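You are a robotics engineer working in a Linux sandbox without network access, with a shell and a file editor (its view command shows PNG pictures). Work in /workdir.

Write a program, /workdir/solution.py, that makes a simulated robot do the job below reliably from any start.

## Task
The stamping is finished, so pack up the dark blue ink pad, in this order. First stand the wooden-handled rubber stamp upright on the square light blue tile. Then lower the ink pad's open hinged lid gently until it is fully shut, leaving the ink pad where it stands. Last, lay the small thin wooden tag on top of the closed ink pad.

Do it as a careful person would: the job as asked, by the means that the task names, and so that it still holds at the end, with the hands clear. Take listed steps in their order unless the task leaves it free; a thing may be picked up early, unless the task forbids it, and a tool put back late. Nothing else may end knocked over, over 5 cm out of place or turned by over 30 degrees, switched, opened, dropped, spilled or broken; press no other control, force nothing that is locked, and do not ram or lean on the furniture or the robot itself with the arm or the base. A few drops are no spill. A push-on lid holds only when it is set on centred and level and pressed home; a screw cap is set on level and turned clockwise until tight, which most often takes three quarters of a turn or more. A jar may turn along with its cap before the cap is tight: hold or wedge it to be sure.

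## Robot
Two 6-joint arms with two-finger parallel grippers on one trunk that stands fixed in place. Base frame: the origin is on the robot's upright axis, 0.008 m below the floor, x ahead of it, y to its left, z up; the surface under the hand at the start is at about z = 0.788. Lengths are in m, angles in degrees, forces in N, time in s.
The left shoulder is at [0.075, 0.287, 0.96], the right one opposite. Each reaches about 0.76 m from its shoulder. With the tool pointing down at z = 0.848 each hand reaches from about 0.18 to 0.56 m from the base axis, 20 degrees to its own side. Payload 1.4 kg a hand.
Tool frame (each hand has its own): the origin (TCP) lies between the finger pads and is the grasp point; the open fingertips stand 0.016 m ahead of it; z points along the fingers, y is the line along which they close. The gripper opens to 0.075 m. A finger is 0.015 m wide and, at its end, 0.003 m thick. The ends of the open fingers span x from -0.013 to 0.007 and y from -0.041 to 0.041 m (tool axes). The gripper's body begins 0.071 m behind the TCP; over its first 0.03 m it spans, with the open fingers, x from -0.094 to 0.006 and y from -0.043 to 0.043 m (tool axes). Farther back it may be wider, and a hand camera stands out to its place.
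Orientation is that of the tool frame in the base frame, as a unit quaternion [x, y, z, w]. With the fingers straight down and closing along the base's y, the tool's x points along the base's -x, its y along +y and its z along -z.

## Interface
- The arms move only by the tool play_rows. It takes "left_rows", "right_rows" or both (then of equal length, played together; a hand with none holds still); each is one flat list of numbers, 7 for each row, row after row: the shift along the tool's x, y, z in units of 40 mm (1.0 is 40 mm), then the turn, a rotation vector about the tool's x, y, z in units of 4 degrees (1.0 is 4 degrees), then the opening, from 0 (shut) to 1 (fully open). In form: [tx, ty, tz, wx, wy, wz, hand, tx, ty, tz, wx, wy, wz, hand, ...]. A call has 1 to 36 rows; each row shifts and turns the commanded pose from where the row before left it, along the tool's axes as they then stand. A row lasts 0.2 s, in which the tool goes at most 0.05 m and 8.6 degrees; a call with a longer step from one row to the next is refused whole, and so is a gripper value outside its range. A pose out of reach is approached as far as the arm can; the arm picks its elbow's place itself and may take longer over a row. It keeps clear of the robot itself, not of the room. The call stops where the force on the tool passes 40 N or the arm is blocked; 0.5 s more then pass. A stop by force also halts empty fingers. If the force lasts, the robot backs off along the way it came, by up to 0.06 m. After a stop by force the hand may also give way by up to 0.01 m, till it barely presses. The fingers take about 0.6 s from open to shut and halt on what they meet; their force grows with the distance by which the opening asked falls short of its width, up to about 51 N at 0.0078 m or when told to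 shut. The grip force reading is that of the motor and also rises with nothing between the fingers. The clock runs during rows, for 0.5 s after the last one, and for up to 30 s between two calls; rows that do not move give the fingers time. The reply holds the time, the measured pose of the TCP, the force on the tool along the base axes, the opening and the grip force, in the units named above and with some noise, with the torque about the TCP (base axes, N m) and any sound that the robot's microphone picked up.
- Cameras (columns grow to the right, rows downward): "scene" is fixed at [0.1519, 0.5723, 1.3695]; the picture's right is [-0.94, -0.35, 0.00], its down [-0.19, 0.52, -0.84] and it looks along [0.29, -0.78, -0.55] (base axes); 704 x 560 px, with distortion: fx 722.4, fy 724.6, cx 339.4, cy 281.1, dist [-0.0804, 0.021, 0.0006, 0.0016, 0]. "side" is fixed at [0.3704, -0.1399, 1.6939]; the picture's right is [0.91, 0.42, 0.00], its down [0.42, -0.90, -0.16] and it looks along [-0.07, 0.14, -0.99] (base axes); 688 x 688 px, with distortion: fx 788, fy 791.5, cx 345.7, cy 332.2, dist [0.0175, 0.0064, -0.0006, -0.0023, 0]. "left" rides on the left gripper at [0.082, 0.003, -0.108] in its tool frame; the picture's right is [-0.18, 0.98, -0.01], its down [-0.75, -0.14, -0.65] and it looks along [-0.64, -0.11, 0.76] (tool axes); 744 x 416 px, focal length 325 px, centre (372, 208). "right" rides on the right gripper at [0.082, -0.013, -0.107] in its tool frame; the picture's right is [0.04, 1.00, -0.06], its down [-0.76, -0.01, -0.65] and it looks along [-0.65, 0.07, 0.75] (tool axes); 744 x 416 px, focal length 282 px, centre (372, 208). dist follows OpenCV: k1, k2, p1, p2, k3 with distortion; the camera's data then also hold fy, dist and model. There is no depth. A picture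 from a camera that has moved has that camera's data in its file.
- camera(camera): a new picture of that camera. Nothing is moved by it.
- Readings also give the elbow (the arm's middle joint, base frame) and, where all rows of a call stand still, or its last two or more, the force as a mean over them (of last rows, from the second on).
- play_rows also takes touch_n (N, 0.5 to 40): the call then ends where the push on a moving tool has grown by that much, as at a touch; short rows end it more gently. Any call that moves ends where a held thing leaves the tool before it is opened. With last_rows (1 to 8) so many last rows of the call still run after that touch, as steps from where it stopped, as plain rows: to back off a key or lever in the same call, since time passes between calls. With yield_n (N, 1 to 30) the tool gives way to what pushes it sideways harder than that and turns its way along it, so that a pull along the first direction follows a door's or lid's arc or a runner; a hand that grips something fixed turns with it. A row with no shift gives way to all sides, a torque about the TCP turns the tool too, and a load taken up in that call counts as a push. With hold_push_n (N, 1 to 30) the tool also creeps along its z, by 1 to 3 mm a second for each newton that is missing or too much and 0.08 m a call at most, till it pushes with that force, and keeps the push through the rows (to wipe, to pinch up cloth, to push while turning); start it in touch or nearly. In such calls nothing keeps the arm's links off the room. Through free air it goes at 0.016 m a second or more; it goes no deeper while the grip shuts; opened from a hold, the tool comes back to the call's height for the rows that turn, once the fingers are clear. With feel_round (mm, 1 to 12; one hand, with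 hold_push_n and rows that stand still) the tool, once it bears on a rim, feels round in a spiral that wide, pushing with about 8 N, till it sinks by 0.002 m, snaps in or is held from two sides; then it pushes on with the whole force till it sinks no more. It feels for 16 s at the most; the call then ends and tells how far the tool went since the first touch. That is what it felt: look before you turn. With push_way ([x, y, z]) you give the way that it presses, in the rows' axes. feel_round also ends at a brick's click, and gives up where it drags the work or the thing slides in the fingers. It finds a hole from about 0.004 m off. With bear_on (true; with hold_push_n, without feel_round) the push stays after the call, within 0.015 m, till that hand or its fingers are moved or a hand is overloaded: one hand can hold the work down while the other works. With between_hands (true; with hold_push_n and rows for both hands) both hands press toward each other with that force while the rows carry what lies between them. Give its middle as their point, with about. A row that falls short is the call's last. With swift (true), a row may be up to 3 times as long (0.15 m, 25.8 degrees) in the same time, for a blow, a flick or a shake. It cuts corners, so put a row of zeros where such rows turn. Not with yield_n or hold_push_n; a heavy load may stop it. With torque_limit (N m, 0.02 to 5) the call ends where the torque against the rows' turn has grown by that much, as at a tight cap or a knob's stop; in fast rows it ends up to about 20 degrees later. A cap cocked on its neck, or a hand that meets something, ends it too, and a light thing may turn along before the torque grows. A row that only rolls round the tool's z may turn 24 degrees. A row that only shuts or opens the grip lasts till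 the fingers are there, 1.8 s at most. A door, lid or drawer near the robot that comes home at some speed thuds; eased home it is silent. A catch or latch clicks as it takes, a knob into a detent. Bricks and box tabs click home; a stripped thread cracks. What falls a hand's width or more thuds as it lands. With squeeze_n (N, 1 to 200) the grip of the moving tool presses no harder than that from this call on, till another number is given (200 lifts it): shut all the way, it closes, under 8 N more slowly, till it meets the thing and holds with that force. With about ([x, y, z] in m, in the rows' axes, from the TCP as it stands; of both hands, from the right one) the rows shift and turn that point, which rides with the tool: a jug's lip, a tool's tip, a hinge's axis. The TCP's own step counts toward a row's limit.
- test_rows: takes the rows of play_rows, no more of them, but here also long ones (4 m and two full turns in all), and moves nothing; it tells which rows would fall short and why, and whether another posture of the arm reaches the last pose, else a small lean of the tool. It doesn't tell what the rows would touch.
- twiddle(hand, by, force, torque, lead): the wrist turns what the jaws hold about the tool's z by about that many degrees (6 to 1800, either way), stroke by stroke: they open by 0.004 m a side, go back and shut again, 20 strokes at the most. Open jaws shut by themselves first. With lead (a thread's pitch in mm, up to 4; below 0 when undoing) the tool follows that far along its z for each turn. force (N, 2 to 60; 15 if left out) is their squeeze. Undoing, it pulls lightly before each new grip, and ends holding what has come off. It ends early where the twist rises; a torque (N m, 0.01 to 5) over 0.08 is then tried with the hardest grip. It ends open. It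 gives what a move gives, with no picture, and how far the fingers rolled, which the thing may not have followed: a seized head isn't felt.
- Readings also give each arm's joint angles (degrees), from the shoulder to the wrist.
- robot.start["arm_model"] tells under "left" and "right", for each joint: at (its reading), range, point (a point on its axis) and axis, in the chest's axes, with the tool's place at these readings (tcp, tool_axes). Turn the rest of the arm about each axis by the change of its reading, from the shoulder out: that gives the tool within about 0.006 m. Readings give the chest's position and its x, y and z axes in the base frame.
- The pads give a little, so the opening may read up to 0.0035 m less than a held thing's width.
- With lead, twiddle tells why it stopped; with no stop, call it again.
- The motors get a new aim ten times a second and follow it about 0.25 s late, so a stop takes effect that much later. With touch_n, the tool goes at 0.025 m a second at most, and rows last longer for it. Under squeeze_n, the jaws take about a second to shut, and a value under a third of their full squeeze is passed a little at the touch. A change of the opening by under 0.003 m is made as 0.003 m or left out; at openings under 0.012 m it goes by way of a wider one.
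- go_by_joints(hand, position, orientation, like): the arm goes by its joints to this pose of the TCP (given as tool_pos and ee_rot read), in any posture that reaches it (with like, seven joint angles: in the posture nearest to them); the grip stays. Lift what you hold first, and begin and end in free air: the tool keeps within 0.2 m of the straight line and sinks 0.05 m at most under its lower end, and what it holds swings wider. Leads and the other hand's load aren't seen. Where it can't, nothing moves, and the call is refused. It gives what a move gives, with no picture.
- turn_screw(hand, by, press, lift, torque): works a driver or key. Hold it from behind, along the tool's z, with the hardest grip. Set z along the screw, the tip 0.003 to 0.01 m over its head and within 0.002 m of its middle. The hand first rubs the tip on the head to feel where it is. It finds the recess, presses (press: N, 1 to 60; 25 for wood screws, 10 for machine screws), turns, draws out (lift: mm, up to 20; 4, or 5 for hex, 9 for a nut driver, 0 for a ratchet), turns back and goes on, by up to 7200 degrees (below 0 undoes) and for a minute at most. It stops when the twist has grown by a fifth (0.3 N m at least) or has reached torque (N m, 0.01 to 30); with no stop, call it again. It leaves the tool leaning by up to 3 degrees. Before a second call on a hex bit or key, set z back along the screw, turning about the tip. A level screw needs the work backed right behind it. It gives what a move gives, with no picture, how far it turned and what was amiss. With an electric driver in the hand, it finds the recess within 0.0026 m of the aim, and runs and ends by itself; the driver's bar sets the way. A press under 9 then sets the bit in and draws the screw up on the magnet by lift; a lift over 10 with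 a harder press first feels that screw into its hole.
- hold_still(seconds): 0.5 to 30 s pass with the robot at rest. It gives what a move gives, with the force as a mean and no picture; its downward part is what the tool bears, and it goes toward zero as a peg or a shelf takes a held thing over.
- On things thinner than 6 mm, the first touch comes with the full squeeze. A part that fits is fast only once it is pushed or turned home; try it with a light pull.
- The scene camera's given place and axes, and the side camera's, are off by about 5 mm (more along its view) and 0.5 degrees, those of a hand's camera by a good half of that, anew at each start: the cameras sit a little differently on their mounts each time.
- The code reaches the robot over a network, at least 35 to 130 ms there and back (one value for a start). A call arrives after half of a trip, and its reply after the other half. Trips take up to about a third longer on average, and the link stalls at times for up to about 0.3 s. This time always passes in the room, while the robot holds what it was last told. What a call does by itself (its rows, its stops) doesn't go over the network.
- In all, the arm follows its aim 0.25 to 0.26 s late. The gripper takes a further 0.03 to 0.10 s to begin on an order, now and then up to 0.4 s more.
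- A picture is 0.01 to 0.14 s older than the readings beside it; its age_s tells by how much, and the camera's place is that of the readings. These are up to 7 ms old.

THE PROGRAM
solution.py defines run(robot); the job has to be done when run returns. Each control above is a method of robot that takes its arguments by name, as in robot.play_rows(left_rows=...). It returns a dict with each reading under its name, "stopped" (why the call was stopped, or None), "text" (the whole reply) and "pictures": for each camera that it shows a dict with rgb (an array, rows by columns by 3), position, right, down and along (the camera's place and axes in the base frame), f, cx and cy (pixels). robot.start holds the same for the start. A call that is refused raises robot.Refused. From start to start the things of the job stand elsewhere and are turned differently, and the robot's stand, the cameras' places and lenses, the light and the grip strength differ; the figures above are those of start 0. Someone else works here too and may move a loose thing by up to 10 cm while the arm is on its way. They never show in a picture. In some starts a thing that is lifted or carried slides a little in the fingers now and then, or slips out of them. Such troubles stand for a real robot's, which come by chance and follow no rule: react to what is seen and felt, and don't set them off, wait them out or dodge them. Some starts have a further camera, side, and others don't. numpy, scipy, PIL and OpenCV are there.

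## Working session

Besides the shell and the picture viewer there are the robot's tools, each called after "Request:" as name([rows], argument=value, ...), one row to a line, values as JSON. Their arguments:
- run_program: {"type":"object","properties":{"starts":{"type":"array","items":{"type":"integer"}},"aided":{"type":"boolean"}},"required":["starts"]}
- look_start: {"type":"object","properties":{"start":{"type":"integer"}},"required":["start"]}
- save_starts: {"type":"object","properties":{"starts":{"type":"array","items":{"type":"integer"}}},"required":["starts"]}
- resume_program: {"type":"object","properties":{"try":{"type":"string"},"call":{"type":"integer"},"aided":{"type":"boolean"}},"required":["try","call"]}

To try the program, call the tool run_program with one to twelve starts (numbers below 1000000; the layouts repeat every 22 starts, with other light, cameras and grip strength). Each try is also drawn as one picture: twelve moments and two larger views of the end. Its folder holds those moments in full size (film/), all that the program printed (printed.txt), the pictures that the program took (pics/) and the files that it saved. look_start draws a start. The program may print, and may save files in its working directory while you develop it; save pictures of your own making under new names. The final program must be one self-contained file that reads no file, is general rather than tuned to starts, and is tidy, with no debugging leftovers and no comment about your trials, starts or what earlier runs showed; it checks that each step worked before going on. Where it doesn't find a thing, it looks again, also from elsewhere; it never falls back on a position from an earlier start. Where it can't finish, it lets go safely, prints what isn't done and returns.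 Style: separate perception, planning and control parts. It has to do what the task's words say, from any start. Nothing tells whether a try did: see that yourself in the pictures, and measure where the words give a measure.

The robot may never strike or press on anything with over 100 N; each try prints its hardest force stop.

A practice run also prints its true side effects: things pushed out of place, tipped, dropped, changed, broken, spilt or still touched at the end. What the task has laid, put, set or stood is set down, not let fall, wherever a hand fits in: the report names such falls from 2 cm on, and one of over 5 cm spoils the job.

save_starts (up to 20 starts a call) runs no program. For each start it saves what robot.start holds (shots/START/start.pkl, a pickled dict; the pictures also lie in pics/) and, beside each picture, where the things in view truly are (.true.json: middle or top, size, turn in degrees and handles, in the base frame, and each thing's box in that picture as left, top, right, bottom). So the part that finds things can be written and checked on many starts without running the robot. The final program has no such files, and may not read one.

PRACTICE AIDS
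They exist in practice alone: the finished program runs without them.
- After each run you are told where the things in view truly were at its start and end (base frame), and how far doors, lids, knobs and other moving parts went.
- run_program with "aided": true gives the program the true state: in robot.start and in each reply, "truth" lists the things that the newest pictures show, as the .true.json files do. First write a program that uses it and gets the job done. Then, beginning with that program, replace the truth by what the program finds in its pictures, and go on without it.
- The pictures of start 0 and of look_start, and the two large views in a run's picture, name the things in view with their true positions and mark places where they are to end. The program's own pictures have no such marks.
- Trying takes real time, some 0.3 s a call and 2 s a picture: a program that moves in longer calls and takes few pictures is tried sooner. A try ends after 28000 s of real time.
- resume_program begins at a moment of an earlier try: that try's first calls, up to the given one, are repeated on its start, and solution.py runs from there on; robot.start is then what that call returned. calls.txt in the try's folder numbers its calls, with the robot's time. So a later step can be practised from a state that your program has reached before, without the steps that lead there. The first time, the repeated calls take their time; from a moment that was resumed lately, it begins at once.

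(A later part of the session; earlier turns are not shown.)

Request:
run_program(starts=[1012,1014,1016,1018,1020,1022,1024,1026,1028,1030,1032])

```text
start 1012: the program ran to its end; ended at 281 s after 174 calls; force stops 0; side effects: none; picture: runs/043_start1012/film.png
truly, at the start (base frame, m): rubber stamp middle [0.495, 0.007, 0.837], turned -83.0 degrees; drip tile middle [0.337, -0.086, 0.791], turned 54.0 degrees; ink pad lid middle [0.511, 0.009, 0.833], turned to 90.7 degrees (shut 0.0, open 180.0); wooden tag middle [0.335, 0.065, 0.79], turned 175.0 degrees; ink pad middle [0.469, 0.004, 0.795], turned -83.0 degrees; short jute-wrapped can middle [0.579, 0.104, 0.821], turned -88.0 degrees; button middle [0.536, -0.248, 0.79], turned 60.0 degrees; button middle [0.516, -0.287, 0.79], turned 161.0 degrees; button middle [0.582, -0.181, 0.79], turned -2.0 degrees; button middle [0.591, -0.254, 0.79], turned 33.0 degrees; button middle [0.63, -0.147, 0.79], turned -98.0 degrees
truly, at the end (base frame, m): rubber stamp middle [0.334, -0.088, 0.829], turned -50.0 degrees; drip tile middle [0.337, -0.086, 0.791], turned 54.0 degrees; ink pad lid middle [0.472, 0.004, 0.802], turned to 0.0 degrees (shut 0.0, open 180.0); wooden tag middle [0.482, 0.005, 0.806], turned 97.0 degrees; ink pad middle [0.472, 0.004, 0.795], turned -83.0 degrees; short jute-wrapped can middle [0.579, 0.104, 0.821], turned -88.0 degrees; button middle [0.536, -0.248, 0.79], turned 60.0 degrees; button middle [0.516, -0.287, 0.79], turned 161.0 degrees; button middle [0.582, -0.181, 0.79], turned -2.0 degrees; button middle [0.591, -0.254, 0.79], turned 33.0 degrees; button middle [0.63, -0.147, 0.79], turned -98.0 degrees
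truly, parts that move: ink pad lid turns from 0 (shut) to 180 (open) degrees: 90.7 at the start, -0 to 92.2 on the way, 0 at the end; glue gun trigger turns from 0 (shut) to 24 (open) degrees: -0 at the start, -0 to -0 on the way, -0 at the end; loaded hot glue stick slides from 0 (shut) to 46 (open) mm: 0 at the start, 0 to 0 on the way, 0 at the end
Setback: the tag is no longer where it was
The stamp stands on the tile, the ink pad is shut and the tag lies on it.

start 1014: the program ran to its end; ended at 213 s after 139 calls; force stops 0; side effects: none; picture: runs/043_start1014/film.png
truly, at the start (base frame, m): rubber stamp middle [0.555, -0.06, 0.824], turned -87.0 degrees; drip tile middle [0.363, -0.11, 0.779], turned 78.0 degrees; ink pad lid middle [0.571, -0.059, 0.821], turned to 90.7 degrees (shut 0.0, open 180.0); wooden tag middle [0.407, 0.061, 0.778], turned 47.0 degrees; ink pad middle [0.528, -0.061, 0.783], turned -87.0 degrees; button middle [0.553, -0.274, 0.778], turned 19.0 degrees; button middle [0.577, -0.261, 0.778], turned -18.0 degrees; button middle [0.572, -0.324, 0.778], turned 99.0 degrees; button middle [0.593, -0.298, 0.778], turned -36.0 degrees; tall jute-wrapped can middle [0.636, 0.083, 0.834], turned -92.0 degrees
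truly, at the end (base frame, m): rubber stamp middle [0.363, -0.11, 0.817], turned -88.0 degrees; drip tile middle [0.363, -0.109, 0.779], turned 78.0 degrees; ink pad lid middle [0.53, -0.061, 0.79], turned to -0.0 degrees (shut 0.0, open 180.0); wooden tag middle [0.542, -0.059, 0.793], turned 93.0 degrees; ink pad middle [0.53, -0.061, 0.783], turned -87.0 degrees; button middle [0.553, -0.274, 0.778], turned 19.0 degrees; button middle [0.577, -0.261, 0.778], turned -18.0 degrees; tall jute-wrapped can middle [0.636, 0.083, 0.834], turned -92.0 degrees; button middle [0.572, -0.324, 0.778], turned 99.0 degrees; button middle [0.593, -0.298, 0.778], turned -36.0 degrees; wide blue brush middle [0.569, 0.369, 0.782], turned -86.0 degrees; short jute-wrapped can middle [0.677, 0.038, 0.809], turned -129.0 degrees; thin red brush middle [0.606, 0.377, 0.779], turned -88.0 degrees; red paint cap middle [0.679, 0.322, 0.782], turned -112.0 degrees; crayon middle [0.586, -0.445, 0.78], turned -116.0 degrees; button middle [0.644, -0.392, 0.778], turned 103.0 degrees
truly, parts that move: ink pad lid turns from 0 (shut) to 180 (open) degrees: 90.7 at the start, 0 to 91.2 on the way, -0 at the end
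The stamp stands on the tile, the ink pad is shut and the tag lies on it.

start 1016: the program ran to its end; ended at 278 s after 178 calls; force stops 0; side effects: none; picture: runs/043_start1016/film.png
truly, at the start (base frame, m): rubber stamp middle [0.489, -0.027, 0.83], turned -84.0 degrees; drip tile middle [0.388, -0.201, 0.785], turned -116.0 degrees; ink pad lid middle [0.535, -0.022, 0.784], turned to 180.0 degrees (shut 0.0, open 180.0); wooden tag middle [0.454, 0.151, 0.783], turned -5.0 degrees; ink pad middle [0.462, -0.029, 0.789], turned -84.0 degrees; button middle [0.505, -0.216, 0.783], turned -41.0 degrees; button middle [0.531, -0.207, 0.783], turned 17.0 degrees; button middle [0.525, -0.294, 0.783], turned 125.0 degrees; button middle [0.562, -0.235, 0.783], turned 68.0 degrees; short jute-wrapped can middle [0.597, 0.107, 0.815], turned -139.0 degrees; crayon middle [0.513, -0.389, 0.786], turned -63.0 degrees; wide blue brush middle [0.486, 0.373, 0.788], turned -68.0 degrees; button middle [0.622, -0.294, 0.783], turned -8.0 degrees
truly, at the end (base frame, m): rubber stamp middle [0.385, -0.202, 0.822], turned -83.0 degrees; drip tile middle [0.388, -0.201, 0.785], turned -116.0 degrees; ink pad lid middle [0.464, -0.029, 0.795], turned to 0.0 degrees (shut 0.0, open 180.0); wooden tag middle [0.474, -0.028, 0.799], turned -83.0 degrees; ink pad middle [0.464, -0.029, 0.789], turned -83.0 degrees; button middle [0.505, -0.216, 0.783], turned -41.0 degrees; button middle [0.531, -0.207, 0.783], turned 17.0 degrees; short jute-wrapped can middle [0.597, 0.107, 0.815], turned -139.0 degrees; button middle [0.525, -0.294, 0.783], turned 125.0 degrees; button middle [0.562, -0.235, 0.783], turned 68.0 degrees; wide blue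 brush middle [0.486, 0.373, 0.788], turned -68.0 degrees; crayon middle [0.513, -0.389, 0.786], turned -63.0 degrees
truly, parts that move: ink pad lid turns from 0 (shut) to 180 (open) degrees: 180 at the start, -0 to 180 on the way, 0 at the end; loaded hot glue stick slides from 0 (shut) to 46 (open) mm: 0 at the start, 0 to 0 on the way, 0 at the end; glue gun trigger turns from 0 (shut) to 24 (open) degrees: -0 at the start, -0 to -0 on the way, -0 at the end
The stamp stands on the tile, the ink pad is shut and the tag lies on it.

start 1018: the program ran to its end; ended at 219 s after 143 calls; force stops 0; side effects: none; picture: runs/043_start1018/film.png
truly, at the start (base frame, m): rubber stamp middle [0.672, -0.067, 0.831], turned -92.0 degrees; drip tile middle [0.574, -0.191, 0.785], turned -108.0 degrees; ink pad lid middle [0.687, -0.068, 0.827], turned to 90.7 degrees (shut 0.0, open 180.0); wooden tag middle [0.504, 0.102, 0.784], turned -53.0 degrees; ink pad middle [0.645, -0.067, 0.789], turned -92.0 degrees
truly, at the end (base frame, m): rubber stamp middle [0.571, -0.193, 0.823], turned -91.0 degrees; drip tile middle [0.574, -0.191, 0.785], turned -108.0 degrees; ink pad lid middle [0.646, -0.067, 0.796], turned to 0.0 degrees (shut 0.0, open 180.0); wooden tag middle [0.654, -0.064, 0.8], turned -37.0 degrees; ink pad middle [0.646, -0.067, 0.789], turned -92.0 degrees; button middle [0.697, -0.23, 0.784], turned 11.0 degrees; button middle [0.721, -0.196, 0.784], turned -86.0 degrees; button middle [0.694, -0.281, 0.784], turned 57.0 degrees; short jute-wrapped can middle [0.799, -0.029, 0.817], turned -124.0 degrees; wide blue brush middle [0.695, 0.359, 0.788], turned -86.0 degrees; button middle [0.784, -0.245, 0.784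], turned 14.0 degrees; button middle [0.742, -0.334, 0.784], turned 93.0 degrees; tall jute-wrapped can middle [0.856, 0.08, 0.837], turned -70.0 degrees; crayon middle [0.68, -0.434, 0.786], turned -139.0 degrees; thin red brush middle [0.753, 0.365, 0.786], turned -69.0 degrees
truly, parts that move: ink pad lid turns from 0 (shut) to 180 (open) degrees: 90.7 at the start, -0 to 93.1 on the way, 0 at the end; glue gun trigger turns from 0 (shut) to 24 (open) degrees: -0 at the start, -0 to -0 on the way, -0 at the end; loaded hot glue stick slides from 0 (shut) to 46 (open) mm: 0 at the start, 0 to 0 on the way, 0 at the end
The stamp stands on the tile, the ink pad is shut and the tag lies on it.

start 1020: the program ran to its end; ended at 261 s after 174 calls; force stops 0; side effects: none; picture: runs/043_start1020/film.png
truly, at the start (base frame, m): rubber stamp middle [0.722, 0.09, 0.83], turned -83.0 degrees; drip tile middle [0.545, -0.032, 0.785], turned -170.0 degrees; ink pad lid middle [0.738, 0.092, 0.827], turned to 90.7 degrees (shut 0.0, open 180.0); wooden tag middle [0.527, 0.12, 0.784], turned 113.0 degrees; ink pad middle [0.696, 0.087, 0.789], turned -83.0 degrees
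truly, at the end (base frame, m): rubber stamp middle [0.543, -0.032, 0.822], turned -82.0 degrees; drip tile middle [0.545, -0.032, 0.785], turned -170.0 degrees; ink pad lid middle [0.697, 0.087, 0.795], turned to 0.0 degrees (shut 0.0, open 180.0); wooden tag middle [0.705, 0.088, 0.799], turned 135.0 degrees; ink pad middle [0.697, 0.087, 0.789], turned -83.0 degrees; button middle [0.773, -0.124, 0.784], turned 113.0 degrees; crayon middle [0.746, -0.282, 0.786], turned -101.0 degrees; tall jute-wrapped can middle [0.781, 0.27, 0.839], turned -81.0 degrees; button middle [0.824, -0.138, 0.784], turned -94.0 degrees; button middle [0.829, -0.084, 0.784], turned 60.0 degrees; button middle [0.844, -0.117, 0.784], turned -58.0 degrees; button middle [0.844, -0.197, 0.784], turned 146.0 degrees
truly, parts that move: ink pad lid turns from 0 (shut) to 180 (open) degrees: 90.7 at the start, -0 to 93.6 on the way, 0 at the end; glue gun trigger turns from 0 (shut) to 24 (open) degrees: -0 at the start, -0 to -0 on the way, -0 at the end
Setback: a hand did not get to its place
The stamp stands on the tile, the ink pad is shut and the tag lies on it.

start 1022: the program ran to its end; ended at 282 s after 179 calls; force stops 0; side effects: none; picture: runs/043_start1022/film.png
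truly, at the start (base frame, m): rubber stamp middle [0.504, -0.05, 0.828], turned -89.0 degrees; drip tile middle [0.294, -0.039, 0.783], turned -168.0 degrees; ink pad lid middle [0.551, -0.05, 0.783], turned to 180.0 degrees (shut 0.0, open 180.0); wooden tag middle [0.458, 0.153, 0.782], turned -4.0 degrees; ink pad middle [0.478, -0.051, 0.787], turned -89.0 degrees; button middle [0.537, -0.233, 0.782], turned -52.0 degrees; button middle [0.54, -0.284, 0.782], turned -51.0 degrees; tall jute-wrapped can middle [0.589, 0.101, 0.835], turned -138.0 degrees; button middle [0.583, -0.258, 0.782], turned 23.0 degrees; button middle [0.578, -0.299, 0.782], turned 79.0 degrees; button middle [0.607, -0.331, 0.782], turned -47.0 degrees; short jute-wrapped can middle [0.645, 0.002, 0.815], turned -62.0 degrees; wide blue brush middle [0.495, 0.415, 0.786], turned -74.0 degrees
truly, at the end (base frame, m): rubber stamp middle [0.293, -0.037, 0.82], turned -110.0 degrees; drip tile middle [0.294, -0.039, 0.783], turned -168.0 degrees; ink pad lid middle [0.48, -0.049, 0.793], turned to -0.0 degrees (shut 0.0, open 180.0); wooden tag middle [0.473, -0.05, 0.797], turned -85.0 degrees; ink pad middle [0.48, -0.049, 0.787], turned -85.0 degrees; tall jute-wrapped can middle [0.589, 0.101, 0.835], turned -138.0 degrees; button middle [0.537, -0.233, 0.782], turned -52.0 degrees; button middle [0.54, -0.284, 0.782], turned -51.0 degrees; button middle [0.583, -0.258, 0.782], turned 23.0 degrees; button middle [0.578, -0.299, 0.782], turned 79.0 degrees; short jute-wrapped can middle [0.645, 0.002, 0.815], turned -62.0 degrees
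truly, parts that move: ink pad lid turns from 0 (shut) to 180 (open) degrees: 180 at the start, -0 to 180 on the way, -0 at the end; loaded hot glue stick slides from 0 (shut) to 46 (open) mm: 0 at the start, 0 to 0 on the way, 0 at the end; glue gun trigger turns from 0 (shut) to 24 (open) degrees: -0 at the start, -0 to -0 on the way, -0 at the end
The stamp stands on the tile, the ink pad is shut and the tag lies on it.

start 1024: the program ran to its end; ended at 228 s after 144 calls; force stops 0; side effects: none; picture: runs/043_start1024/film.png
truly, at the start (base frame, m): rubber stamp middle [0.485, -0.025, 0.826], turned -89.0 degrees; drip tile middle [0.279, -0.049, 0.781], turned 32.0 degrees; ink pad lid middle [0.501, -0.025, 0.823], turned to 90.7 degrees (shut 0.0, open 180.0); wooden tag middle [0.44, 0.11, 0.78], turned 130.0 degrees; ink pad middle [0.458, -0.026, 0.785], turned -89.0 degrees; button middle [0.504, -0.248, 0.78], turned -1.0 degrees; button middle [0.553, -0.226, 0.78], turned -14.0 degrees; button middle [0.587, -0.205, 0.78], turned -80.0 degrees; crayon middle [0.487, -0.368, 0.782], turned -119.0 degrees; tall jute-wrapped can middle [0.624, 0.149, 0.832], turned -115.0 degrees; button middle [0.566, -0.282, 0.78], turned 13.0 degrees; button middle [0.543, -0.337, 0.78], turned 101.0 degrees; wide blue brush middle [0.446, 0.439, 0.784], turned -121.0 degrees
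truly, at the end (base frame, m): rubber stamp middle [0.276, -0.046, 0.819], turned -164.0 degrees; drip tile middle [0.279, -0.049, 0.781], turned 32.0 degrees; ink pad lid middle [0.46, -0.026, 0.792], turned to 0.0 degrees (shut 0.0, open 180.0); wooden tag middle [0.474, -0.026, 0.795], turned 92.0 degrees; ink pad middle [0.46, -0.026, 0.785], turned -89.0 degrees; button middle [0.504, -0.248, 0.78], turned -1.0 degrees; button middle [0.553, -0.226, 0.78], turned -14.0 degrees; tall jute-wrapped can middle [0.624, 0.149, 0.832], turned -115.0 degrees; button middle [0.587, -0.205, 0.78], turned -80.0 degrees; button middle [0.566, -0.282, 0.78], turned 13.0 degrees; crayon middle [0.487, -0.368, 0.782], turned -119.0 degrees; button middle [0.543, -0.337, 0.78], turned 101.0 degrees; wide blue brush middle [0.446, 0.439, 0.784], turned -121.0 degrees; red paint pot middle [0.649, 0.316, 0.801], turned -72.0 degrees; short jute-wrapped can middle [0.699, 0.094, 0.812], turned -140.0 degrees; hot glue gun middle [0.655, -0.362, 0.83], turned 112.0 degrees
truly, parts that move: ink pad lid turns from 0 (shut) to 180 (open) degrees: 90.7 at the start, -0 to 94.3 on the way, 0 at the end; glue gun trigger turns from 0 (shut) to 24 (open) degrees: -0 at the start, -0 to -0 on the way, -0 at the end
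The stamp stands on the tile, the ink pad is shut and the tag lies on it.

start 1026: the program ran to its end; ended at 287 s after 176 calls; force stops 0; side effects: none; picture: runs/043_start1026/film.png
truly, at the start (base frame, m): rubber stamp middle [0.511, -0.037, 0.821], turned -83.0 degrees; drip tile middle [0.342, -0.066, 0.775], turned 72.0 degrees; ink pad lid middle [0.557, -0.031, 0.775], turned to 180.0 degrees (shut 0.0, open 180.0); wooden tag middle [0.392, 0.224, 0.774], turned 33.0 degrees; ink pad middle [0.485, -0.04, 0.779], turned -83.0 degrees; tall jute-wrapped can middle [0.612, 0.17, 0.827], turned -44.0 degrees; wide blue brush middle [0.444, 0.444, 0.779], turned -73.0 degrees; button middle [0.56, -0.218, 0.774], turned 15.0 degrees; thin red brush middle [0.528, 0.405, 0.776], turned -80.0 degrees; red paint pot middle [0.638, 0.285, 0.795], turned -64.0 degrees; button middle [0.561, -0.303, 0.774], turned 108.0 degrees; red paint cap middle [0.59, 0.387, 0.778], turned -104.0 degrees; short jute-wrapped can middle [0.695, 0.039, 0.807], turned -136.0 degrees
truly, at the end (base frame, m): rubber stamp middle [0.341, -0.069, 0.813], turned -77.0 degrees; drip tile middle [0.342, -0.066, 0.775], turned 72.0 degrees; ink pad lid middle [0.483, -0.041, 0.786], turned to 0.0 degrees (shut 0.0, open 180.0); wooden tag middle [0.492, -0.039, 0.79], turned -83.0 degrees; ink pad middle [0.483, -0.041, 0.779], turned -83.0 degrees; button middle [0.56, -0.218, 0.774], turned 15.0 degrees; tall jute-wrapped can middle [0.612, 0.17, 0.827], turned -44.0 degrees; button middle [0.561, -0.303, 0.774], turned 108.0 degrees; wide blue brush middle [0.444, 0.444, 0.779], turned -73.0 degrees; button middle [0.584, -0.297, 0.774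], turned -13.0 degrees
truly, parts that move: ink pad lid turns from 0 (shut) to 180 (open) degrees: 180 at the start, -0 to 180 on the way, 0 at the end; glue gun trigger turns from 0 (shut) to 24 (open) degrees: -0 at the start, -0 to -0 on the way, -0 at the end
The stamp stands on the tile, the ink pad is shut and the tag lies on it.

start 1028: the program ran to its end; ended at 214 s after 139 calls; force stops 0; side effects: none; picture: runs/043_start1028/film.png
truly, at the start (base frame, m): rubber stamp middle [0.481, -0.063, 0.823], turned -91.0 degrees; drip tile middle [0.391, -0.174, 0.778], turned -150.0 degrees; ink pad lid middle [0.497, -0.063, 0.819], turned to 90.7 degrees (shut 0.0, open 180.0); wooden tag middle [0.373, 0.043, 0.776], turned 136.0 degrees; ink pad middle [0.455, -0.062, 0.781], turned -91.0 degrees; button middle [0.489, -0.207, 0.776], turned -37.0 degrees; button middle [0.493, -0.251, 0.776], turned 12.0 degrees; button middle [0.487, -0.286, 0.776], turned -16.0 degrees; button middle [0.504, -0.303, 0.776], turned 141.0 degrees; button middle [0.55, -0.332, 0.776], turned -2.0 degrees; crayon middle [0.485, -0.423, 0.779], turned -110.0 degrees; loaded hot glue stick middle [0.592, -0.448, 0.878], slid to 0.0 (shut 0.0, open 0.046); tall jute-wrapped can middle [0.584, 0.093, 0.829], turned -94.0 degrees; hot glue gun middle [0.631, -0.421, 0.827], turned 35.0 degrees; glue gun trigger middle [0.635, -0.417, 0.81], turned to -0.0 degrees (shut 0.0, open 24.0); wide blue brush middle [0.506, 0.355, 0.781], turned -78.0 degrees
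truly, at the end (base frame, m): rubber stamp middle [0.389, -0.176, 0.815], turned -90.0 degrees; drip tile middle [0.391, -0.173, 0.778], turned -150.0 degrees; ink pad lid middle [0.459, -0.062, 0.788], turned to 0.0 degrees (shut 0.0, open 180.0); wooden tag middle [0.467, -0.064, 0.792], turned 89.0 degrees; ink pad middle [0.459, -0.062, 0.781], turned -91.0 degrees; button middle [0.489, -0.207, 0.776], turned -37.0 degrees; button middle [0.493, -0.251, 0.776], turned 12.0 degrees; tall jute-wrapped can middle [0.584, 0.093, 0.829], turned -94.0 degrees; button middle [0.487, -0.286, 0.776], turned -16.0 degrees; button middle [0.504, -0.303, 0.776], turned 141.0 degrees; wide blue brush middle [0.506, 0.355, 0.781], turned -78.0 degrees; button middle [0.55, -0.332, 0.776], turned -2.0 degrees; short jute-wrapped can middle [0.641, 0.016, 0.807], turned -95.0 degrees
truly, parts that move: ink pad lid turns from 0 (shut) to 180 (open) degrees: 90.7 at the start, -0 to 91.9 on the way, 0 at the end; loaded hot glue stick slides from 0 (shut) to 46 (open) mm: 0 at the start, 0 to 0 on the way, 0 at the end; glue gun trigger turns from 0 (shut) to 24 (open) degrees: -0 at the start, -0 to -0 on the way, -0 at the end
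The stamp stands on the tile, the ink pad is shut and the tag lies on it.

start 1030: the program ran to its end; ended at 274 s after 180 calls; force stops 0; side effects: none; picture: runs/043_start1030/film.png
truly, at the start (base frame, m): rubber stamp middle [0.57, -0.002, 0.836], turned -87.0 degrees; drip tile middle [0.437, -0.093, 0.791], turned 178.0 degrees; ink pad lid middle [0.615, 0.0, 0.791], turned to 180.0 degrees (shut 0.0, open 180.0); wooden tag middle [0.539, 0.199, 0.79], turned -42.0 degrees; ink pad middle [0.543, -0.004, 0.795], turned -87.0 degrees; button middle [0.605, -0.148, 0.79], turned -59.0 degrees; button middle [0.596, -0.188, 0.79], turned 9.0 degrees; button middle [0.576, -0.272, 0.79], turned 69.0 degrees
truly, at the end (base frame, m): rubber stamp middle [0.435, -0.092, 0.828], turned -90.0 degrees; drip tile middle [0.437, -0.093, 0.791], turned 178.0 degrees; ink pad lid middle [0.546, -0.003, 0.801], turned to 0.0 degrees (shut 0.0, open 180.0); wooden tag middle [0.556, -0.003, 0.805], turned -72.0 degrees; ink pad middle [0.546, -0.003, 0.795], turned -84.0 degrees; button middle [0.596, -0.188, 0.79], turned 9.0 degrees; button middle [0.605, -0.148, 0.79], turned -59.0 degrees; button middle [0.576, -0.272, 0.79], turned 69.0 degrees; crayon middle [0.591, -0.344, 0.792], turned -91.0 degrees; short jute-wrapped can middle [0.675, 0.066, 0.823], turned -35.0 degrees; wide blue brush middle [0.567, 0.414, 0.794], turned -81.0 degrees; button middle [0.696, -0.175, 0.79], turned -79.0 degrees; tall jute-wrapped can middle [0.727, 0.16, 0.843], turned -90.0 degrees; button middle [0.663, -0.341, 0.79], turned 95.0 degrees; thin red brush middle [0.612, 0.436, 0.791], turned -73.0 degrees; hot glue gun middle [0.707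, -0.364, 0.84], turned 111.0 degrees
truly, parts that move: ink pad lid turns from 0 (shut) to 180 (open) degrees: 180 at the start, -0 to 180 on the way, 0 at the end; glue gun trigger turns from 0 (shut) to 24 (open) degrees: -0 at the start, -0 to -0 on the way, -0 at the end; loaded hot glue stick slides from 0 (shut) to 46 (open) mm: 0 at the start, 0 to 0 on the way, 0 at the end
The stamp stands on the tile, the ink pad is shut and the tag lies on it.

start 1032: the program ran to its end; ended at 233 s after 147 calls; force stops 0; side effects: none; picture: runs/043_start1032/film.png
truly, at the start (base frame, m): rubber stamp middle [0.559, 0.001, 0.825], turned -84.0 degrees; drip tile middle [0.417, -0.119, 0.78], turned 173.0 degrees; ink pad lid middle [0.575, 0.002, 0.821], turned to 90.7 degrees (shut 0.0, open 180.0); wooden tag middle [0.373, 0.054, 0.778], turned 111.0 degrees; ink pad middle [0.533, -0.002, 0.784], turned -84.0 degrees; wide blue brush middle [0.481, 0.437, 0.783], turned -65.0 degrees; short jute-wrapped can middle [0.645, 0.104, 0.81], turned -75.0 degrees; button middle [0.605, -0.174, 0.778], turned 19.0 degrees; button middle [0.579, -0.274, 0.778], turned 15.0 degrees
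truly, at the end (base frame, m): rubber stamp middle [0.413, -0.12, 0.817], turned -82.0 degrees; drip tile middle [0.417, -0.119, 0.78], turned 173.0 degrees; ink pad lid middle [0.534, -0.002, 0.79], turned to -0.0 degrees (shut 0.0, open 180.0); wooden tag middle [0.552, 0.0, 0.794], turned 97.0 degrees; ink pad middle [0.534, -0.002, 0.784], turned -84.0 degrees; short jute-wrapped can middle [0.645, 0.104, 0.81], turned -75.0 degrees; button middle [0.605, -0.174, 0.778], turned 19.0 degrees; button middle [0.641, -0.11, 0.778], turned -48.0 degrees; button middle [0.579, -0.274, 0.778], turned 15.0 degrees; button middle [0.62, -0.263, 0.778], turned 36.0 degrees; tall jute-wrapped can middle [0.725, 0.207, 0.832], turned -135.0 degrees; button middle [0.667, -0.255, 0.778], turned 125.0 degrees; crayon middle [0.656, -0.35, 0.781], turned -103.0 degrees; wide blue brush middle [0.481, 0.437, 0.783], turned -65.0 degrees; red paint pot middle [0.679, 0.39, 0.799], turned -128.0 degrees; thin red brush middle [0.594, 0.442, 0.78], turned -94.0 degrees
truly, parts that move: ink pad lid turns from 0 (shut) to 180 (open) degrees: 90.7 at the start, -0 to 91.9 on the way, -0 at the end; glue gun trigger turns from 0 (shut) to 24 (open) degrees: -0 at the start, -0 to -0 on the way, -0 at the end
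The stamp stands on the tile, the ink pad is shut and the tag lies on it.
```

Request:
run_program(starts=[1013,1015,1017,1019,1021,1023,1025,1027,1029,1031,1033])

```text
start 1013: the program ran to its end; ended at 271 s after 165 calls; force stops 0; side effects: none; picture: runs/044_start1013/film.png
truly, at the start (base frame, m): rubber stamp middle [0.54, -0.109, 0.829], turned -97.0 degrees; drip tile middle [0.356, -0.157, 0.784], turned 34.0 degrees; ink pad lid middle [0.556, -0.111, 0.825], turned to 90.7 degrees (shut 0.0, open 180.0); wooden tag middle [0.41, 0.026, 0.782], turned -63.0 degrees; ink pad middle [0.514, -0.106, 0.788], turned -97.0 degrees; button middle [0.513, -0.353, 0.783], turned 94.0 degrees; button middle [0.565, -0.347, 0.783], turned -56.0 degrees; button middle [0.595, -0.25, 0.783], turned -109.0 degrees; crayon middle [0.511, -0.455, 0.785], turned -145.0 degrees; wide blue brush middle [0.61, 0.321, 0.787], turned -85.0 degrees; button middle [0.567, -0.412, 0.783], turned 107.0 degrees; button middle [0.582, -0.39, 0.783], turned -30.0 degrees; thin red brush middle [0.661, 0.315, 0.784], turned -93.0 degrees
truly, at the end (base frame, m): rubber stamp middle [0.351, -0.157, 0.821], turned -102.0 degrees; drip tile middle [0.356, -0.157, 0.784], turned 34.0 degrees; ink pad lid middle [0.515, -0.106, 0.794], turned to 0.0 degrees (shut 0.0, open 180.0); wooden tag middle [0.525, -0.107, 0.798], turned -85.0 degrees; ink pad middle [0.515, -0.106, 0.788], turned -97.0 degrees; button middle [0.513, -0.353, 0.783], turned 94.0 degrees; button middle [0.595, -0.25, 0.783], turned -109.0 degrees; button middle [0.565, -0.347, 0.783], turned -56.0 degrees; wide blue brush middle [0.61, 0.321, 0.787], turned -85.0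 degrees; tall jute-wrapped can middle [0.661, 0.012, 0.836], turned -75.0 degrees; button middle [0.582, -0.39, 0.783], turned -30.0 degrees; button middle [0.567, -0.412, 0.783], turned 107.0 degrees; crayon middle [0.511, -0.455, 0.785], turned -145.0 degrees; thin red brush middle [0.661, 0.315, 0.784], turned -93.0 degrees
truly, parts that move: ink pad lid turns from 0 (shut) to 180 (open) degrees: 90.7 at the start, -0 to 91.4 on the way, 0 at the end; loaded hot glue stick slides from 0 (shut) to 46 (open) mm: 0 at the start, 0 to 0 on the way, 0 at the end; glue gun trigger turns from 0 (shut) to 24 (open) degrees: -0 at the start, -0 to -0 on the way, -0 at the end
Setback: the tag is no longer where it was
The stamp stands on the tile, the ink pad is shut and the tag lies on it.

start 1015: the program ran to its end; ended at 234 s after 142 calls; force stops 0; side effects: none; picture: runs/044_start1015/film.png
truly, at the start (base frame, m): rubber stamp middle [0.507, -0.033, 0.826], turned -84.0 degrees; drip tile middle [0.321, 0.044, 0.781], turned 146.0 degrees; ink pad lid middle [0.523, -0.032, 0.822], turned to 90.7 degrees (shut 0.0, open 180.0); wooden tag middle [0.524, 0.135, 0.779], turned -38.0 degrees; ink pad middle [0.481, -0.036, 0.784], turned -84.0 degrees; wide blue brush middle [0.474, 0.355, 0.784], turned -80.0 degrees; red paint pot middle [0.61, 0.285, 0.8], turned -71.0 degrees; tall jute-wrapped can middle [0.665, 0.179, 0.835], turned -137.0 degrees; button middle [0.521, -0.283, 0.779], turned -82.0 degrees; thin red brush middle [0.537, 0.404, 0.781], turned -80.0 degrees; short jute-wrapped can middle [0.666, 0.065, 0.811], turned -38.0 degrees; button middle [0.556, -0.273, 0.779], turned -2.0 degrees
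truly, at the end (base frame, m): rubber stamp middle [0.318, 0.041, 0.818], turned -33.0 degrees; drip tile middle [0.321, 0.044, 0.781], turned 146.0 degrees; ink pad lid middle [0.482, -0.036, 0.791], turned to -0.0 degrees (shut 0.0, open 180.0); wooden tag middle [0.492, -0.034, 0.795], turned -84.0 degrees; ink pad middle [0.482, -0.036, 0.784], turned -84.0 degrees; wide blue brush middle [0.474, 0.355, 0.784], turned -80.0 degrees; button middle [0.521, -0.283, 0.779], turned -82.0 degrees; button middle [0.556, -0.273, 0.779], turned -2.0 degrees; red paint pot middle [0.61, 0.285, 0.8], turned -71.0 degrees; tall jute-wrapped can middle [0.665, 0.179, 0.835], turned -137.0 degrees; button middle [0.628, -0.22, 0.779], turned -35.0 degrees; crayon middle [0.539, -0.369, 0.782], turned -139.0 degrees; button middle [0.635, -0.244, 0.779], turned 95.0 degrees; thin red brush middle [0.537, 0.404, 0.781], turned -80.0 degrees; short jute-wrapped can middle [0.666, 0.065, 0.811], turned -38.0 degrees; button middle [0.61, -0.33, 0.779], turned 117.0 degrees
truly, parts that move: ink pad lid turns from 0 (shut) to 180 (open) degrees: 90.7 at the start, -0 to 93.3 on the way, -0 at the end; glue gun trigger turns from 0 (shut) to 24 (open) degrees: -0 at the start, -0 to -0 on the way, -0 at the end; loaded hot glue stick slides from 0 (shut) to 46 (open) mm: 0 at the start, 0 to 0 on the way, 0 at the end
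The stamp stands on the tile, the ink pad is shut and the tag lies on it.

start 1017: the program ran to its end; ended at 221 s after 141 calls; force stops 0; side effects: none; picture: runs/044_start1017/film.png
truly, at the start (base frame, m): rubber stamp middle [0.567, -0.071, 0.837], turned -87.0 degrees; drip tile middle [0.384, -0.165, 0.791], turned 36.0 degrees; ink pad lid middle [0.583, -0.07, 0.833], turned to 90.7 degrees (shut 0.0, open 180.0); wooden tag middle [0.36, 0.026, 0.79], turned 126.0 degrees; ink pad middle [0.541, -0.072, 0.795], turned -87.0 degrees; button middle [0.571, -0.357, 0.79], turned 1.0 degrees; button middle [0.574, -0.399, 0.79], turned 66.0 degrees; button middle [0.645, -0.215, 0.79], turned -45.0 degrees
truly, at the end (base frame, m): rubber stamp middle [0.381, -0.165, 0.829], turned -84.0 degrees; drip tile middle [0.384, -0.165, 0.791], turned 36.0 degrees; ink pad lid middle [0.542, -0.072, 0.802], turned to -0.0 degrees (shut 0.0, open 180.0); wooden tag middle [0.552, -0.072, 0.806], turned 93.0 degrees; ink pad middle [0.542, -0.072, 0.795], turned -87.0 degrees; wide blue brush middle [0.526, 0.379, 0.795], turned -64.0 degrees; button middle [0.571, -0.357, 0.79], turned 1.0 degrees; button middle [0.645, -0.215, 0.79], turned -45.0 degrees; button middle [0.669, -0.221, 0.79], turned -123.0 degrees; button middle [0.574, -0.399, 0.79], turned 66.0 degrees; tall jute-wrapped can middle [0.715, 0.146, 0.846], turned -126.0 degrees; button middle [0.666, -0.308, 0.79], turned 14.0 degrees; thin red brush middle [0.62, 0.382, 0.792], turned -88.0 degrees; red paint pot middle [0.704, 0.238, 0.811], turned -43.0 degrees; short jute-wrapped can middle [0.726, -0.021, 0.822], turned -85.0 degrees; crayon middle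 [0.583, -0.471, 0.792], turned -126.0 degrees
truly, parts that move: ink pad lid turns from 0 (shut) to 180 (open) degrees: 90.7 at the start, -0 to 92.6 on the way, -0 at the end; glue gun trigger turns from 0 (shut) to 24 (open) degrees: -0 at the start, -0 to -0 on the way, -0 at the end
The stamp stands on the tile, the ink pad is shut and the tag lies on it.

start 1019: the program ran to its end; ended at 291 s after 180 calls; force stops 0; side effects: none; picture: runs/044_start1019/film.png
truly, at the start (base frame, m): rubber stamp middle [0.719, 0.042, 0.835], turned -90.0 degrees; drip tile middle [0.594, -0.044, 0.79], turned 172.0 degrees; ink pad lid middle [0.766, 0.042, 0.79], turned to 180.0 degrees (shut 0.0, open 180.0); wooden tag middle [0.522, 0.252, 0.789], turned -17.0 degrees; ink pad middle [0.693, 0.041, 0.794], turned -90.0 degrees; button middle [0.713, -0.223, 0.789], turned 81.0 degrees; crayon middle [0.729, -0.39, 0.791], turned -133.0 degrees; button middle [0.742, -0.123, 0.789], turned -43.0 degrees; button middle [0.785, -0.262, 0.789], turned 24.0 degrees; button middle [0.779, -0.113, 0.789], turned -97.0 degrees; eraser middle [0.805, -0.43, 0.793], turned 109.0 degrees; button middle [0.814, -0.161, 0.789], turned 7.0 degrees
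truly, at the end (base frame, m): rubber stamp middle [0.591, -0.043, 0.828], turned -84.0 degrees; drip tile middle [0.594, -0.044, 0.79], turned 172.0 degrees; ink pad lid middle [0.694, 0.041, 0.8], turned to 0.0 degrees (shut 0.0, open 180.0); wooden tag middle [0.702, 0.044, 0.804], turned -37.0 degrees; ink pad middle [0.694, 0.041, 0.794], turned -90.0 degrees; button middle [0.713, -0.223, 0.789], turned 81.0 degrees; button middle [0.742, -0.123, 0.789], turned -43.0 degrees; button middle [0.779, -0.113, 0.789], turned -97.0 degrees; short jute-wrapped can middle [0.806, 0.142, 0.82], turned -93.0 degrees; button middle [0.785, -0.262, 0.789], turned 24.0 degrees; button middle [0.814, -0.161, 0.789], turned 7.0 degrees; crayon middle [0.729, -0.39, 0.791], turned -133.0 degrees
truly, parts that move: ink pad lid turns from 0 (shut) to 180 (open) degrees: 180 at the start, -0 to 180 on the way, 0 at the end; glue gun trigger turns from 0 (shut) to 24 (open) degrees: -0 at the start, -0 to -0 on the way, -0 at the end; loaded hot glue stick slides from 0 (shut) to 46 (open) mm: 0 at the start, 0 to 0 on the way, 0 at the end
The stamp stands on the tile, the ink pad is shut and the tag lies on it.

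start 1021: the program ran to its end; ended at 274 s after 172 calls; force stops 0; side effects: none; picture: runs/044_start1021/film.png
truly, at the start (base frame, m): rubber stamp middle [0.508, -0.085, 0.838], turned -88.0 degrees; drip tile middle [0.404, -0.205, 0.793], turned 66.0 degrees; ink pad lid middle [0.523, -0.085, 0.834], turned to 90.7 degrees (shut 0.0, open 180.0); wooden tag middle [0.342, 0.122, 0.791], turned 91.0 degrees; ink pad middle [0.481, -0.087, 0.797], turned -88.0 degrees; button middle [0.524, -0.283, 0.792], turned -41.0 degrees; wide blue brush middle [0.514, 0.411, 0.796], turned -78.0 degrees; button middle [0.534, -0.314, 0.792], turned 6.0 degrees; button middle [0.562, -0.238, 0.792], turned -38.0 degrees; thin red brush middle [0.56, 0.357, 0.793], turned -80.0 degrees; button middle [0.587, -0.337, 0.792], turned 26.0 degrees; button middle [0.581, -0.364, 0.792], turned 140.0 degrees; crayon middle [0.538, -0.455, 0.794], turned -61.0 degrees; red paint pot middle [0.665, 0.224, 0.812], turned -28.0 degrees; sponge middle [0.562, 0.567, 0.806]; brush water glass middle [0.656, 0.451, 0.836], turned -88.0 degrees
truly, at the end (base frame, m): rubber stamp middle [0.401, -0.206, 0.83], turned -84.0 degrees; drip tile middle [0.404, -0.205, 0.793], turned 66.0 degrees; ink pad lid middle [0.486, -0.086, 0.803], turned to -0.0 degrees (shut 0.0, open 180.0); wooden tag middle [0.496, -0.086, 0.807], turned 92.0 degrees; ink pad middle [0.486, -0.086, 0.797], turned -88.0 degrees; button middle [0.524, -0.283, 0.792], turned -41.0 degrees; button middle [0.562, -0.238, 0.792], turned -38.0 degrees; button middle [0.534, -0.314, 0.792], turned 6.0 degrees; tall jute-wrapped can middle [0.646, 0.039, 0.845], turned -83.0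 degrees
truly, parts that move: ink pad lid turns from 0 (shut) to 180 (open) degrees: 90.7 at the start, -0 to 92.6 on the way, -0 at the end; loaded hot glue stick slides from 0 (shut) to 46 (open) mm: 0 at the start, 0 to 0 on the way, 0 at the end
Setback: the tag is no longer where it was
The stamp stands on the tile, the ink pad is shut and the tag lies on it.

start 1023: the program ran to its end; ended at 292 s after 182 calls; force stops 0; side effects: none; picture: runs/044_start1023/film.png
truly, at the start (base frame, m): rubber stamp middle [0.433, -0.085, 0.833], turned -90.0 degrees; drip tile middle [0.295, -0.012, 0.787], turned 87.0 degrees; ink pad lid middle [0.48, -0.085, 0.787], turned to 180.0 degrees (shut 0.0, open 180.0); wooden tag middle [0.457, 0.123, 0.786], turned 173.0 degrees; ink pad middle [0.407, -0.086, 0.791], turned -90.0 degrees; button middle [0.41, -0.309, 0.786], turned -46.0 degrees; button middle [0.474, -0.295, 0.786], turned -114.0 degrees; button middle [0.414, -0.403, 0.786], turned 130.0 degrees; button middle [0.521, -0.305, 0.786], turned 53.0 degrees; tall jute-wrapped can middle [0.578, 0.023, 0.839], turned -118.0 degrees; wide blue brush middle [0.406, 0.384, 0.79], turned -94.0 degrees; button middle [0.544, -0.356, 0.786], turned -28.0 degrees; crayon middle [0.489, -0.446, 0.788], turned -81.0 degrees; short jute-wrapped can middle [0.594, -0.054, 0.819], turned -114.0 degrees; thin red brush middle [0.509, 0.351, 0.788], turned -91.0 degrees; red paint pot middle [0.577, 0.312, 0.807], turned -72.0 degrees
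truly, at the end (base frame, m): rubber stamp middle [0.292, -0.014, 0.825], turned -61.0 degrees; drip tile middle [0.295, -0.012, 0.787], turned 87.0 degrees; ink pad lid middle [0.399, -0.088, 0.798], turned to 0.0 degrees (shut 0.0, open 180.0); wooden tag middle [0.411, -0.087, 0.802], turned 91.0 degrees; ink pad middle [0.399, -0.088, 0.791], turned -89.0 degrees; button middle [0.41, -0.309, 0.786], turned -46.0 degrees; button middle [0.474, -0.295, 0.786], turned -114.0 degrees; tall jute-wrapped can middle [0.578, 0.023, 0.839], turned -118.0 degrees; wide blue brush middle [0.406, 0.384, 0.79], turned -94.0 degrees; short jute-wrapped can middle [0.594, -0.054, 0.819], turned -114.0 degrees; button middle [0.521, -0.305, 0.786], turned 53.0 degrees; button middle [0.414, -0.403, 0.786], turned 130.0 degrees; thin red brush middle [0.509, 0.351, 0.788], turned -91.0 degrees; red paint pot middle [0.577, 0.312, 0.807], turned -72.0 degrees; button middle [0.544, -0.356, 0.786], turned -28.0 degrees
truly, parts that move: ink pad lid turns from 0 (shut) to 180 (open) degrees: 180 at the start, 0 to 180 on the way, 0 at the end; glue gun trigger turns from 0 (shut) to 24 (open) degrees: -0 at the start, -0 to -0 on the way, -0 at the end; loaded hot glue stick slides from 0 (shut) to 46 (open) mm: 0 at the start, 0 to 0 on the way, 0 at the end
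The stamp stands on the tile, the ink pad is shut and the tag lies on it.

start 1025: the program ran to its end; ended at 279 s after 177 calls; force stops 0; side effects: none; picture: runs/044_start1025/film.png
truly, at the start (base frame, m): rubber stamp middle [0.474, -0.079, 0.83], turned -95.0 degrees; drip tile middle [0.345, -0.048, 0.784], turned -139.0 degrees; ink pad lid middle [0.521, -0.084, 0.784], turned to 180.0 degrees (shut 0.0, open 180.0); wooden tag middle [0.331, 0.079, 0.783], turned 128.0 degrees; ink pad middle [0.448, -0.077, 0.788], turned -95.0 degrees; button middle [0.435, -0.271, 0.783], turned -9.0 degrees; button middle [0.439, -0.327, 0.783], turned 136.0 degrees; button middle [0.5, -0.258, 0.783], turned 41.0 degrees; button middle [0.453, -0.377, 0.783], turned -1.0 degrees; button middle [0.548, -0.324, 0.783], turned -104.0 degrees; crayon middle [0.451, -0.474, 0.785], turned -60.0 degrees; tall jute-wrapped can middle [0.632, 0.093, 0.838], turned -63.0 degrees; wide blue brush middle [0.535, 0.357, 0.787], turned -88.0 degrees
truly, at the end (base frame, m): rubber stamp middle [0.343, -0.048, 0.822], turned -93.0 degrees; drip tile middle [0.345, -0.047, 0.784], turned -139.0 degrees; ink pad lid middle [0.44, -0.078, 0.795], turned to -0.0 degrees (shut 0.0, open 180.0); wooden tag middle [0.45, -0.079, 0.799], turned 101.0 degrees; ink pad middle [0.44, -0.078, 0.788], turned -91.0 degrees; button middle [0.435, -0.271, 0.783], turned -9.0 degrees; button middle [0.5, -0.258, 0.783], turned 41.0 degrees; button middle [0.439, -0.327, 0.783], turned 136.0 degrees; button middle [0.453, -0.377, 0.783], turned -1.0 degrees; tall jute-wrapped can middle [0.632, 0.093, 0.838], turned -63.0 degrees; wide blue brush middle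 [0.535, 0.357, 0.787], turned -88.0 degrees; button middle [0.548, -0.324, 0.783], turned -104.0 degrees
truly, parts that move: ink pad lid turns from 0 (shut) to 180 (open) degrees: 180 at the start, -0 to 180 on the way, -0 at the end; glue gun trigger turns from 0 (shut) to 24 (open) degrees: -0 at the start, -0 to -0 on the way, -0 at the end
The stamp stands on the tile, the ink pad is shut and the tag lies on it.

start 1027: the program ran to its end; ended at 217 s after 137 calls; force stops 0; side effects: none; picture: runs/044_start1027/film.png
truly, at the start (base frame, m): rubber stamp middle [0.552, -0.086, 0.826], turned -86.0 degrees; drip tile middle [0.395, -0.274, 0.781], turned -135.0 degrees; ink pad lid middle [0.568, -0.085, 0.822], turned to 90.7 degrees (shut 0.0, open 180.0); wooden tag middle [0.332, 0.068, 0.779], turned 79.0 degrees; ink pad middle [0.526, -0.088, 0.785], turned -86.0 degrees; button middle [0.55, -0.376, 0.78], turned 57.0 degrees; button middle [0.581, -0.321, 0.78], turned -81.0 degrees; button middle [0.598, -0.281, 0.78], turned -121.0 degrees; button middle [0.607, -0.306, 0.78], turned 48.0 degrees; button middle [0.662, -0.314, 0.78], turned 0.0 degrees; short jute-wrapped can middle [0.642, 0.015, 0.81], turned -99.0 degrees; wide blue brush middle [0.555, 0.325, 0.784], turned -83.0 degrees
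truly, at the end (base frame, m): rubber stamp middle [0.391, -0.274, 0.818], turned -60.0 degrees; drip tile middle [0.395, -0.274, 0.781], turned -135.0 degrees; ink pad lid middle [0.527, -0.087, 0.791], turned to 0.0 degrees (shut 0.0, open 180.0); wooden tag middle [0.537, -0.086, 0.795], turned 94.0 degrees; ink pad middle [0.527, -0.087, 0.785], turned -86.0 degrees; wide blue brush middle [0.555, 0.325, 0.784], turned -83.0 degrees; button middle [0.598, -0.281, 0.78], turned -121.0 degrees; button middle [0.581, -0.321, 0.78], turned -81.0 degrees; button middle [0.607, -0.306, 0.78], turned 48.0 degrees; short jute-wrapped can middle [0.642, 0.015, 0.81], turned -99.0 degrees; button middle [0.55, -0.376, 0.78], turned 57.0 degrees; thin red brush middle [0.594, 0.366, 0.781], turned -82.0 degrees; tall jute-wrapped can middle [0.716, 0.106, 0.834], turned -76.0 degrees; button middle [0.662, -0.314, 0.78], turned 0.0 degrees; red paint pot middle [0.712, 0.232, 0.8], turned -112.0 degrees
truly, parts that move: ink pad lid turns from 0 (shut) to 180 (open) degrees: 90.7 at the start, -0 to 91.7 on the way, 0 at the end; glue gun trigger turns from 0 (shut) to 24 (open) degrees: -0 at the start, -0 to -0 on the way, -0 at the end; loaded hot glue stick slides from 0 (shut) to 46 (open) mm: 0 at the start, 0 to 0 on the way, 0 at the end
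The stamp stands on the tile, the ink pad is shut and the tag lies on it.

start 1029: the program ran to its end; ended at 326 s after 212 calls; force stops 0; side effects: none; picture: runs/044_start1029/film.png
truly, at the start (base frame, m): rubber stamp middle [0.683, -0.051, 0.831], turned -91.0 degrees; drip tile middle [0.561, -0.164, 0.786], turned -111.0 degrees; ink pad lid middle [0.729, -0.052, 0.786], turned to 180.0 degrees (shut 0.0, open 180.0); wooden tag middle [0.489, 0.053, 0.785], turned -112.0 degrees; ink pad middle [0.656, -0.051, 0.79], turned -91.0 degrees
truly, at the end (base frame, m): rubber stamp middle [0.56, -0.165, 0.823], turned -96.0 degrees; drip tile middle [0.561, -0.164, 0.786], turned -111.0 degrees; ink pad lid middle [0.658, -0.051, 0.797], turned to 0.0 degrees (shut 0.0, open 180.0); wooden tag middle [0.665, -0.053, 0.8], turned -161.0 degrees; ink pad middle [0.658, -0.051, 0.79], turned -90.0 degrees; button middle [0.701, -0.236, 0.785], turned -14.0 degrees; button middle [0.734, -0.284, 0.785], turned 91.0 degrees; short jute-wrapped can middle [0.8, 0.017, 0.816], turned -63.0 degrees; button middle [0.754, -0.273, 0.785], turned 14.0 degrees; wide blue brush middle [0.696, 0.391, 0.789], turned -67.0 degrees; button middle [0.803, -0.229, 0.785], turned -55.0 degrees; button middle [0.765, -0.319, 0.785], turned 97.0 degrees; tall jute-wrapped can middle [0.857, 0.105, 0.837], turned -88.0 degrees; crayon middle [0.672, -0.435, 0.787], turned -133.0 degrees
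truly, parts that move: ink pad lid turns from 0 (shut) to 180 (open) degrees: 180 at the start, -0 to 180 on the way, 0 at the end; glue gun trigger turns from 0 (shut) to 24 (open) degrees: -0 at the start, -0 to -0 on the way, -0 at the end; loaded hot glue stick slides from 0 (shut) to 46 (open) mm: 0 at the start, 0 to 0 on the way, 0 at the end
Setback: the tag is no longer where it was
The stamp stands on the tile, the ink pad is shut and the tag lies on it.

start 1031: the program ran to its end; ended at 348 s after 225 calls; force stops 0; side effects: none; picture: runs/044_start1031/film.png
truly, at the start (base frame, m): rubber stamp middle [0.732, -0.079, 0.833], turned -97.0 degrees; drip tile middle [0.541, 0.008, 0.788], turned -10.0 degrees; ink pad lid middle [0.751, -0.081, 0.829], turned to 95.4 degrees (shut 0.0, open 180.0); wooden tag middle [0.714, 0.06, 0.786], turned -33.0 degrees; ink pad middle [0.706, -0.076, 0.792], turned -97.0 degrees
truly, at the end (base frame, m): rubber stamp middle [0.54, 0.009, 0.825], turned -101.0 degrees; drip tile middle [0.541, 0.008, 0.788], turned -10.0 degrees; ink pad lid middle [0.712, -0.081, 0.798], turned to -0.0 degrees (shut 0.0, open 180.0); wooden tag middle [0.721, -0.082, 0.802], turned 45.0 degrees; ink pad middle [0.712, -0.081, 0.792], turned -98.0 degrees; button middle [0.72, -0.275, 0.786], turned -7.0 degrees; tall jute-wrapped can middle [0.814, 0.042, 0.842], turned -155.0 degrees; button middle [0.709, -0.355, 0.786], turned 123.0 degrees; button middle [0.769, -0.281, 0.786], turned 37.0 degrees
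truly, parts that move: ink pad lid turns from 0 (shut) to 180 (open) degrees: 95.4 at the start, -0 to 95.6 on the way, -0 at the end; glue gun trigger turns from 0 (shut) to 24 (open) degrees: -0 at the start, -0 to -0 on the way, -0 at the end; loaded hot glue stick slides from 0 (shut) to 46 (open) mm: 0 at the start, 0 to 0 on the way, 0 at the end
Setback: a move was cut short: stopped in row 18 (right hand): the held thing left the tool; the commanded pose is now the measured one
The stamp stands on the tile, the ink pad is shut and the tag lies on it.

start 1033: the program ran to its end; ended at 277 s after 177 calls; force stops 0; side effects: none; picture: runs/044_start1033/film.png
truly, at the start (base frame, m): rubber stamp middle [0.498, -0.098, 0.826], turned -95.0 degrees; drip tile middle [0.397, -0.217, 0.78], turned 15.0 degrees; ink pad lid middle [0.544, -0.102, 0.78], turned to 180.0 degrees (shut 0.0, open 180.0); wooden tag middle [0.509, 0.045, 0.779], turned 7.0 degrees; ink pad middle [0.471, -0.096, 0.784], turned -95.0 degrees; button middle [0.493, -0.359, 0.779], turned -63.0 degrees; tall jute-wrapped can middle [0.586, 0.028, 0.834], turned -75.0 degrees; crayon middle [0.446, -0.447, 0.781], turned -58.0 degrees; button middle [0.557, -0.347, 0.779], turned -34.0 degrees; button middle [0.591, -0.302, 0.779], turned -119.0 degrees; button middle [0.535, -0.4, 0.779], turned 53.0 degrees; button middle [0.563, -0.41, 0.779], turned -14.0 degrees; hot glue gun middle [0.571, -0.463, 0.83], turned 141.0 degrees; short jute-wrapped can middle [0.654, -0.038, 0.813], turned -90.0 degrees
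truly, at the end (base frame, m): rubber stamp middle [0.395, -0.218, 0.818], turned -89.0 degrees; drip tile middle [0.397, -0.217, 0.78], turned 15.0 degrees; ink pad lid middle [0.471, -0.094, 0.791], turned to -0.0 degrees (shut 0.0, open 180.0); wooden tag middle [0.482, -0.091, 0.795], turned -93.0 degrees; ink pad middle [0.471, -0.094, 0.784], turned -92.0 degrees; tall jute-wrapped can middle [0.586, 0.028, 0.834], turned -75.0 degrees; button middle [0.493, -0.359, 0.779], turned -63.0 degrees; wide blue brush middle [0.529, 0.375, 0.784], turned -125.0 degrees; short jute-wrapped can middle [0.654, -0.038, 0.813], turned -90.0 degrees
truly, parts that move: ink pad lid turns from 0 (shut) to 180 (open) degrees: 180 at the start, -0 to 180 on the way, -0 at the end; glue gun trigger turns from 0 (shut) to 24 (open) degrees: -0 at the start, -0 to -0 on the way, -0 at the end; loaded hot glue stick slides from 0 (shut) to 46 (open) mm: 0 at the start, 0 to 0 on the way, 0 at the end
The stamp stands on the tile, the ink pad is shut and the tag lies on it.
```

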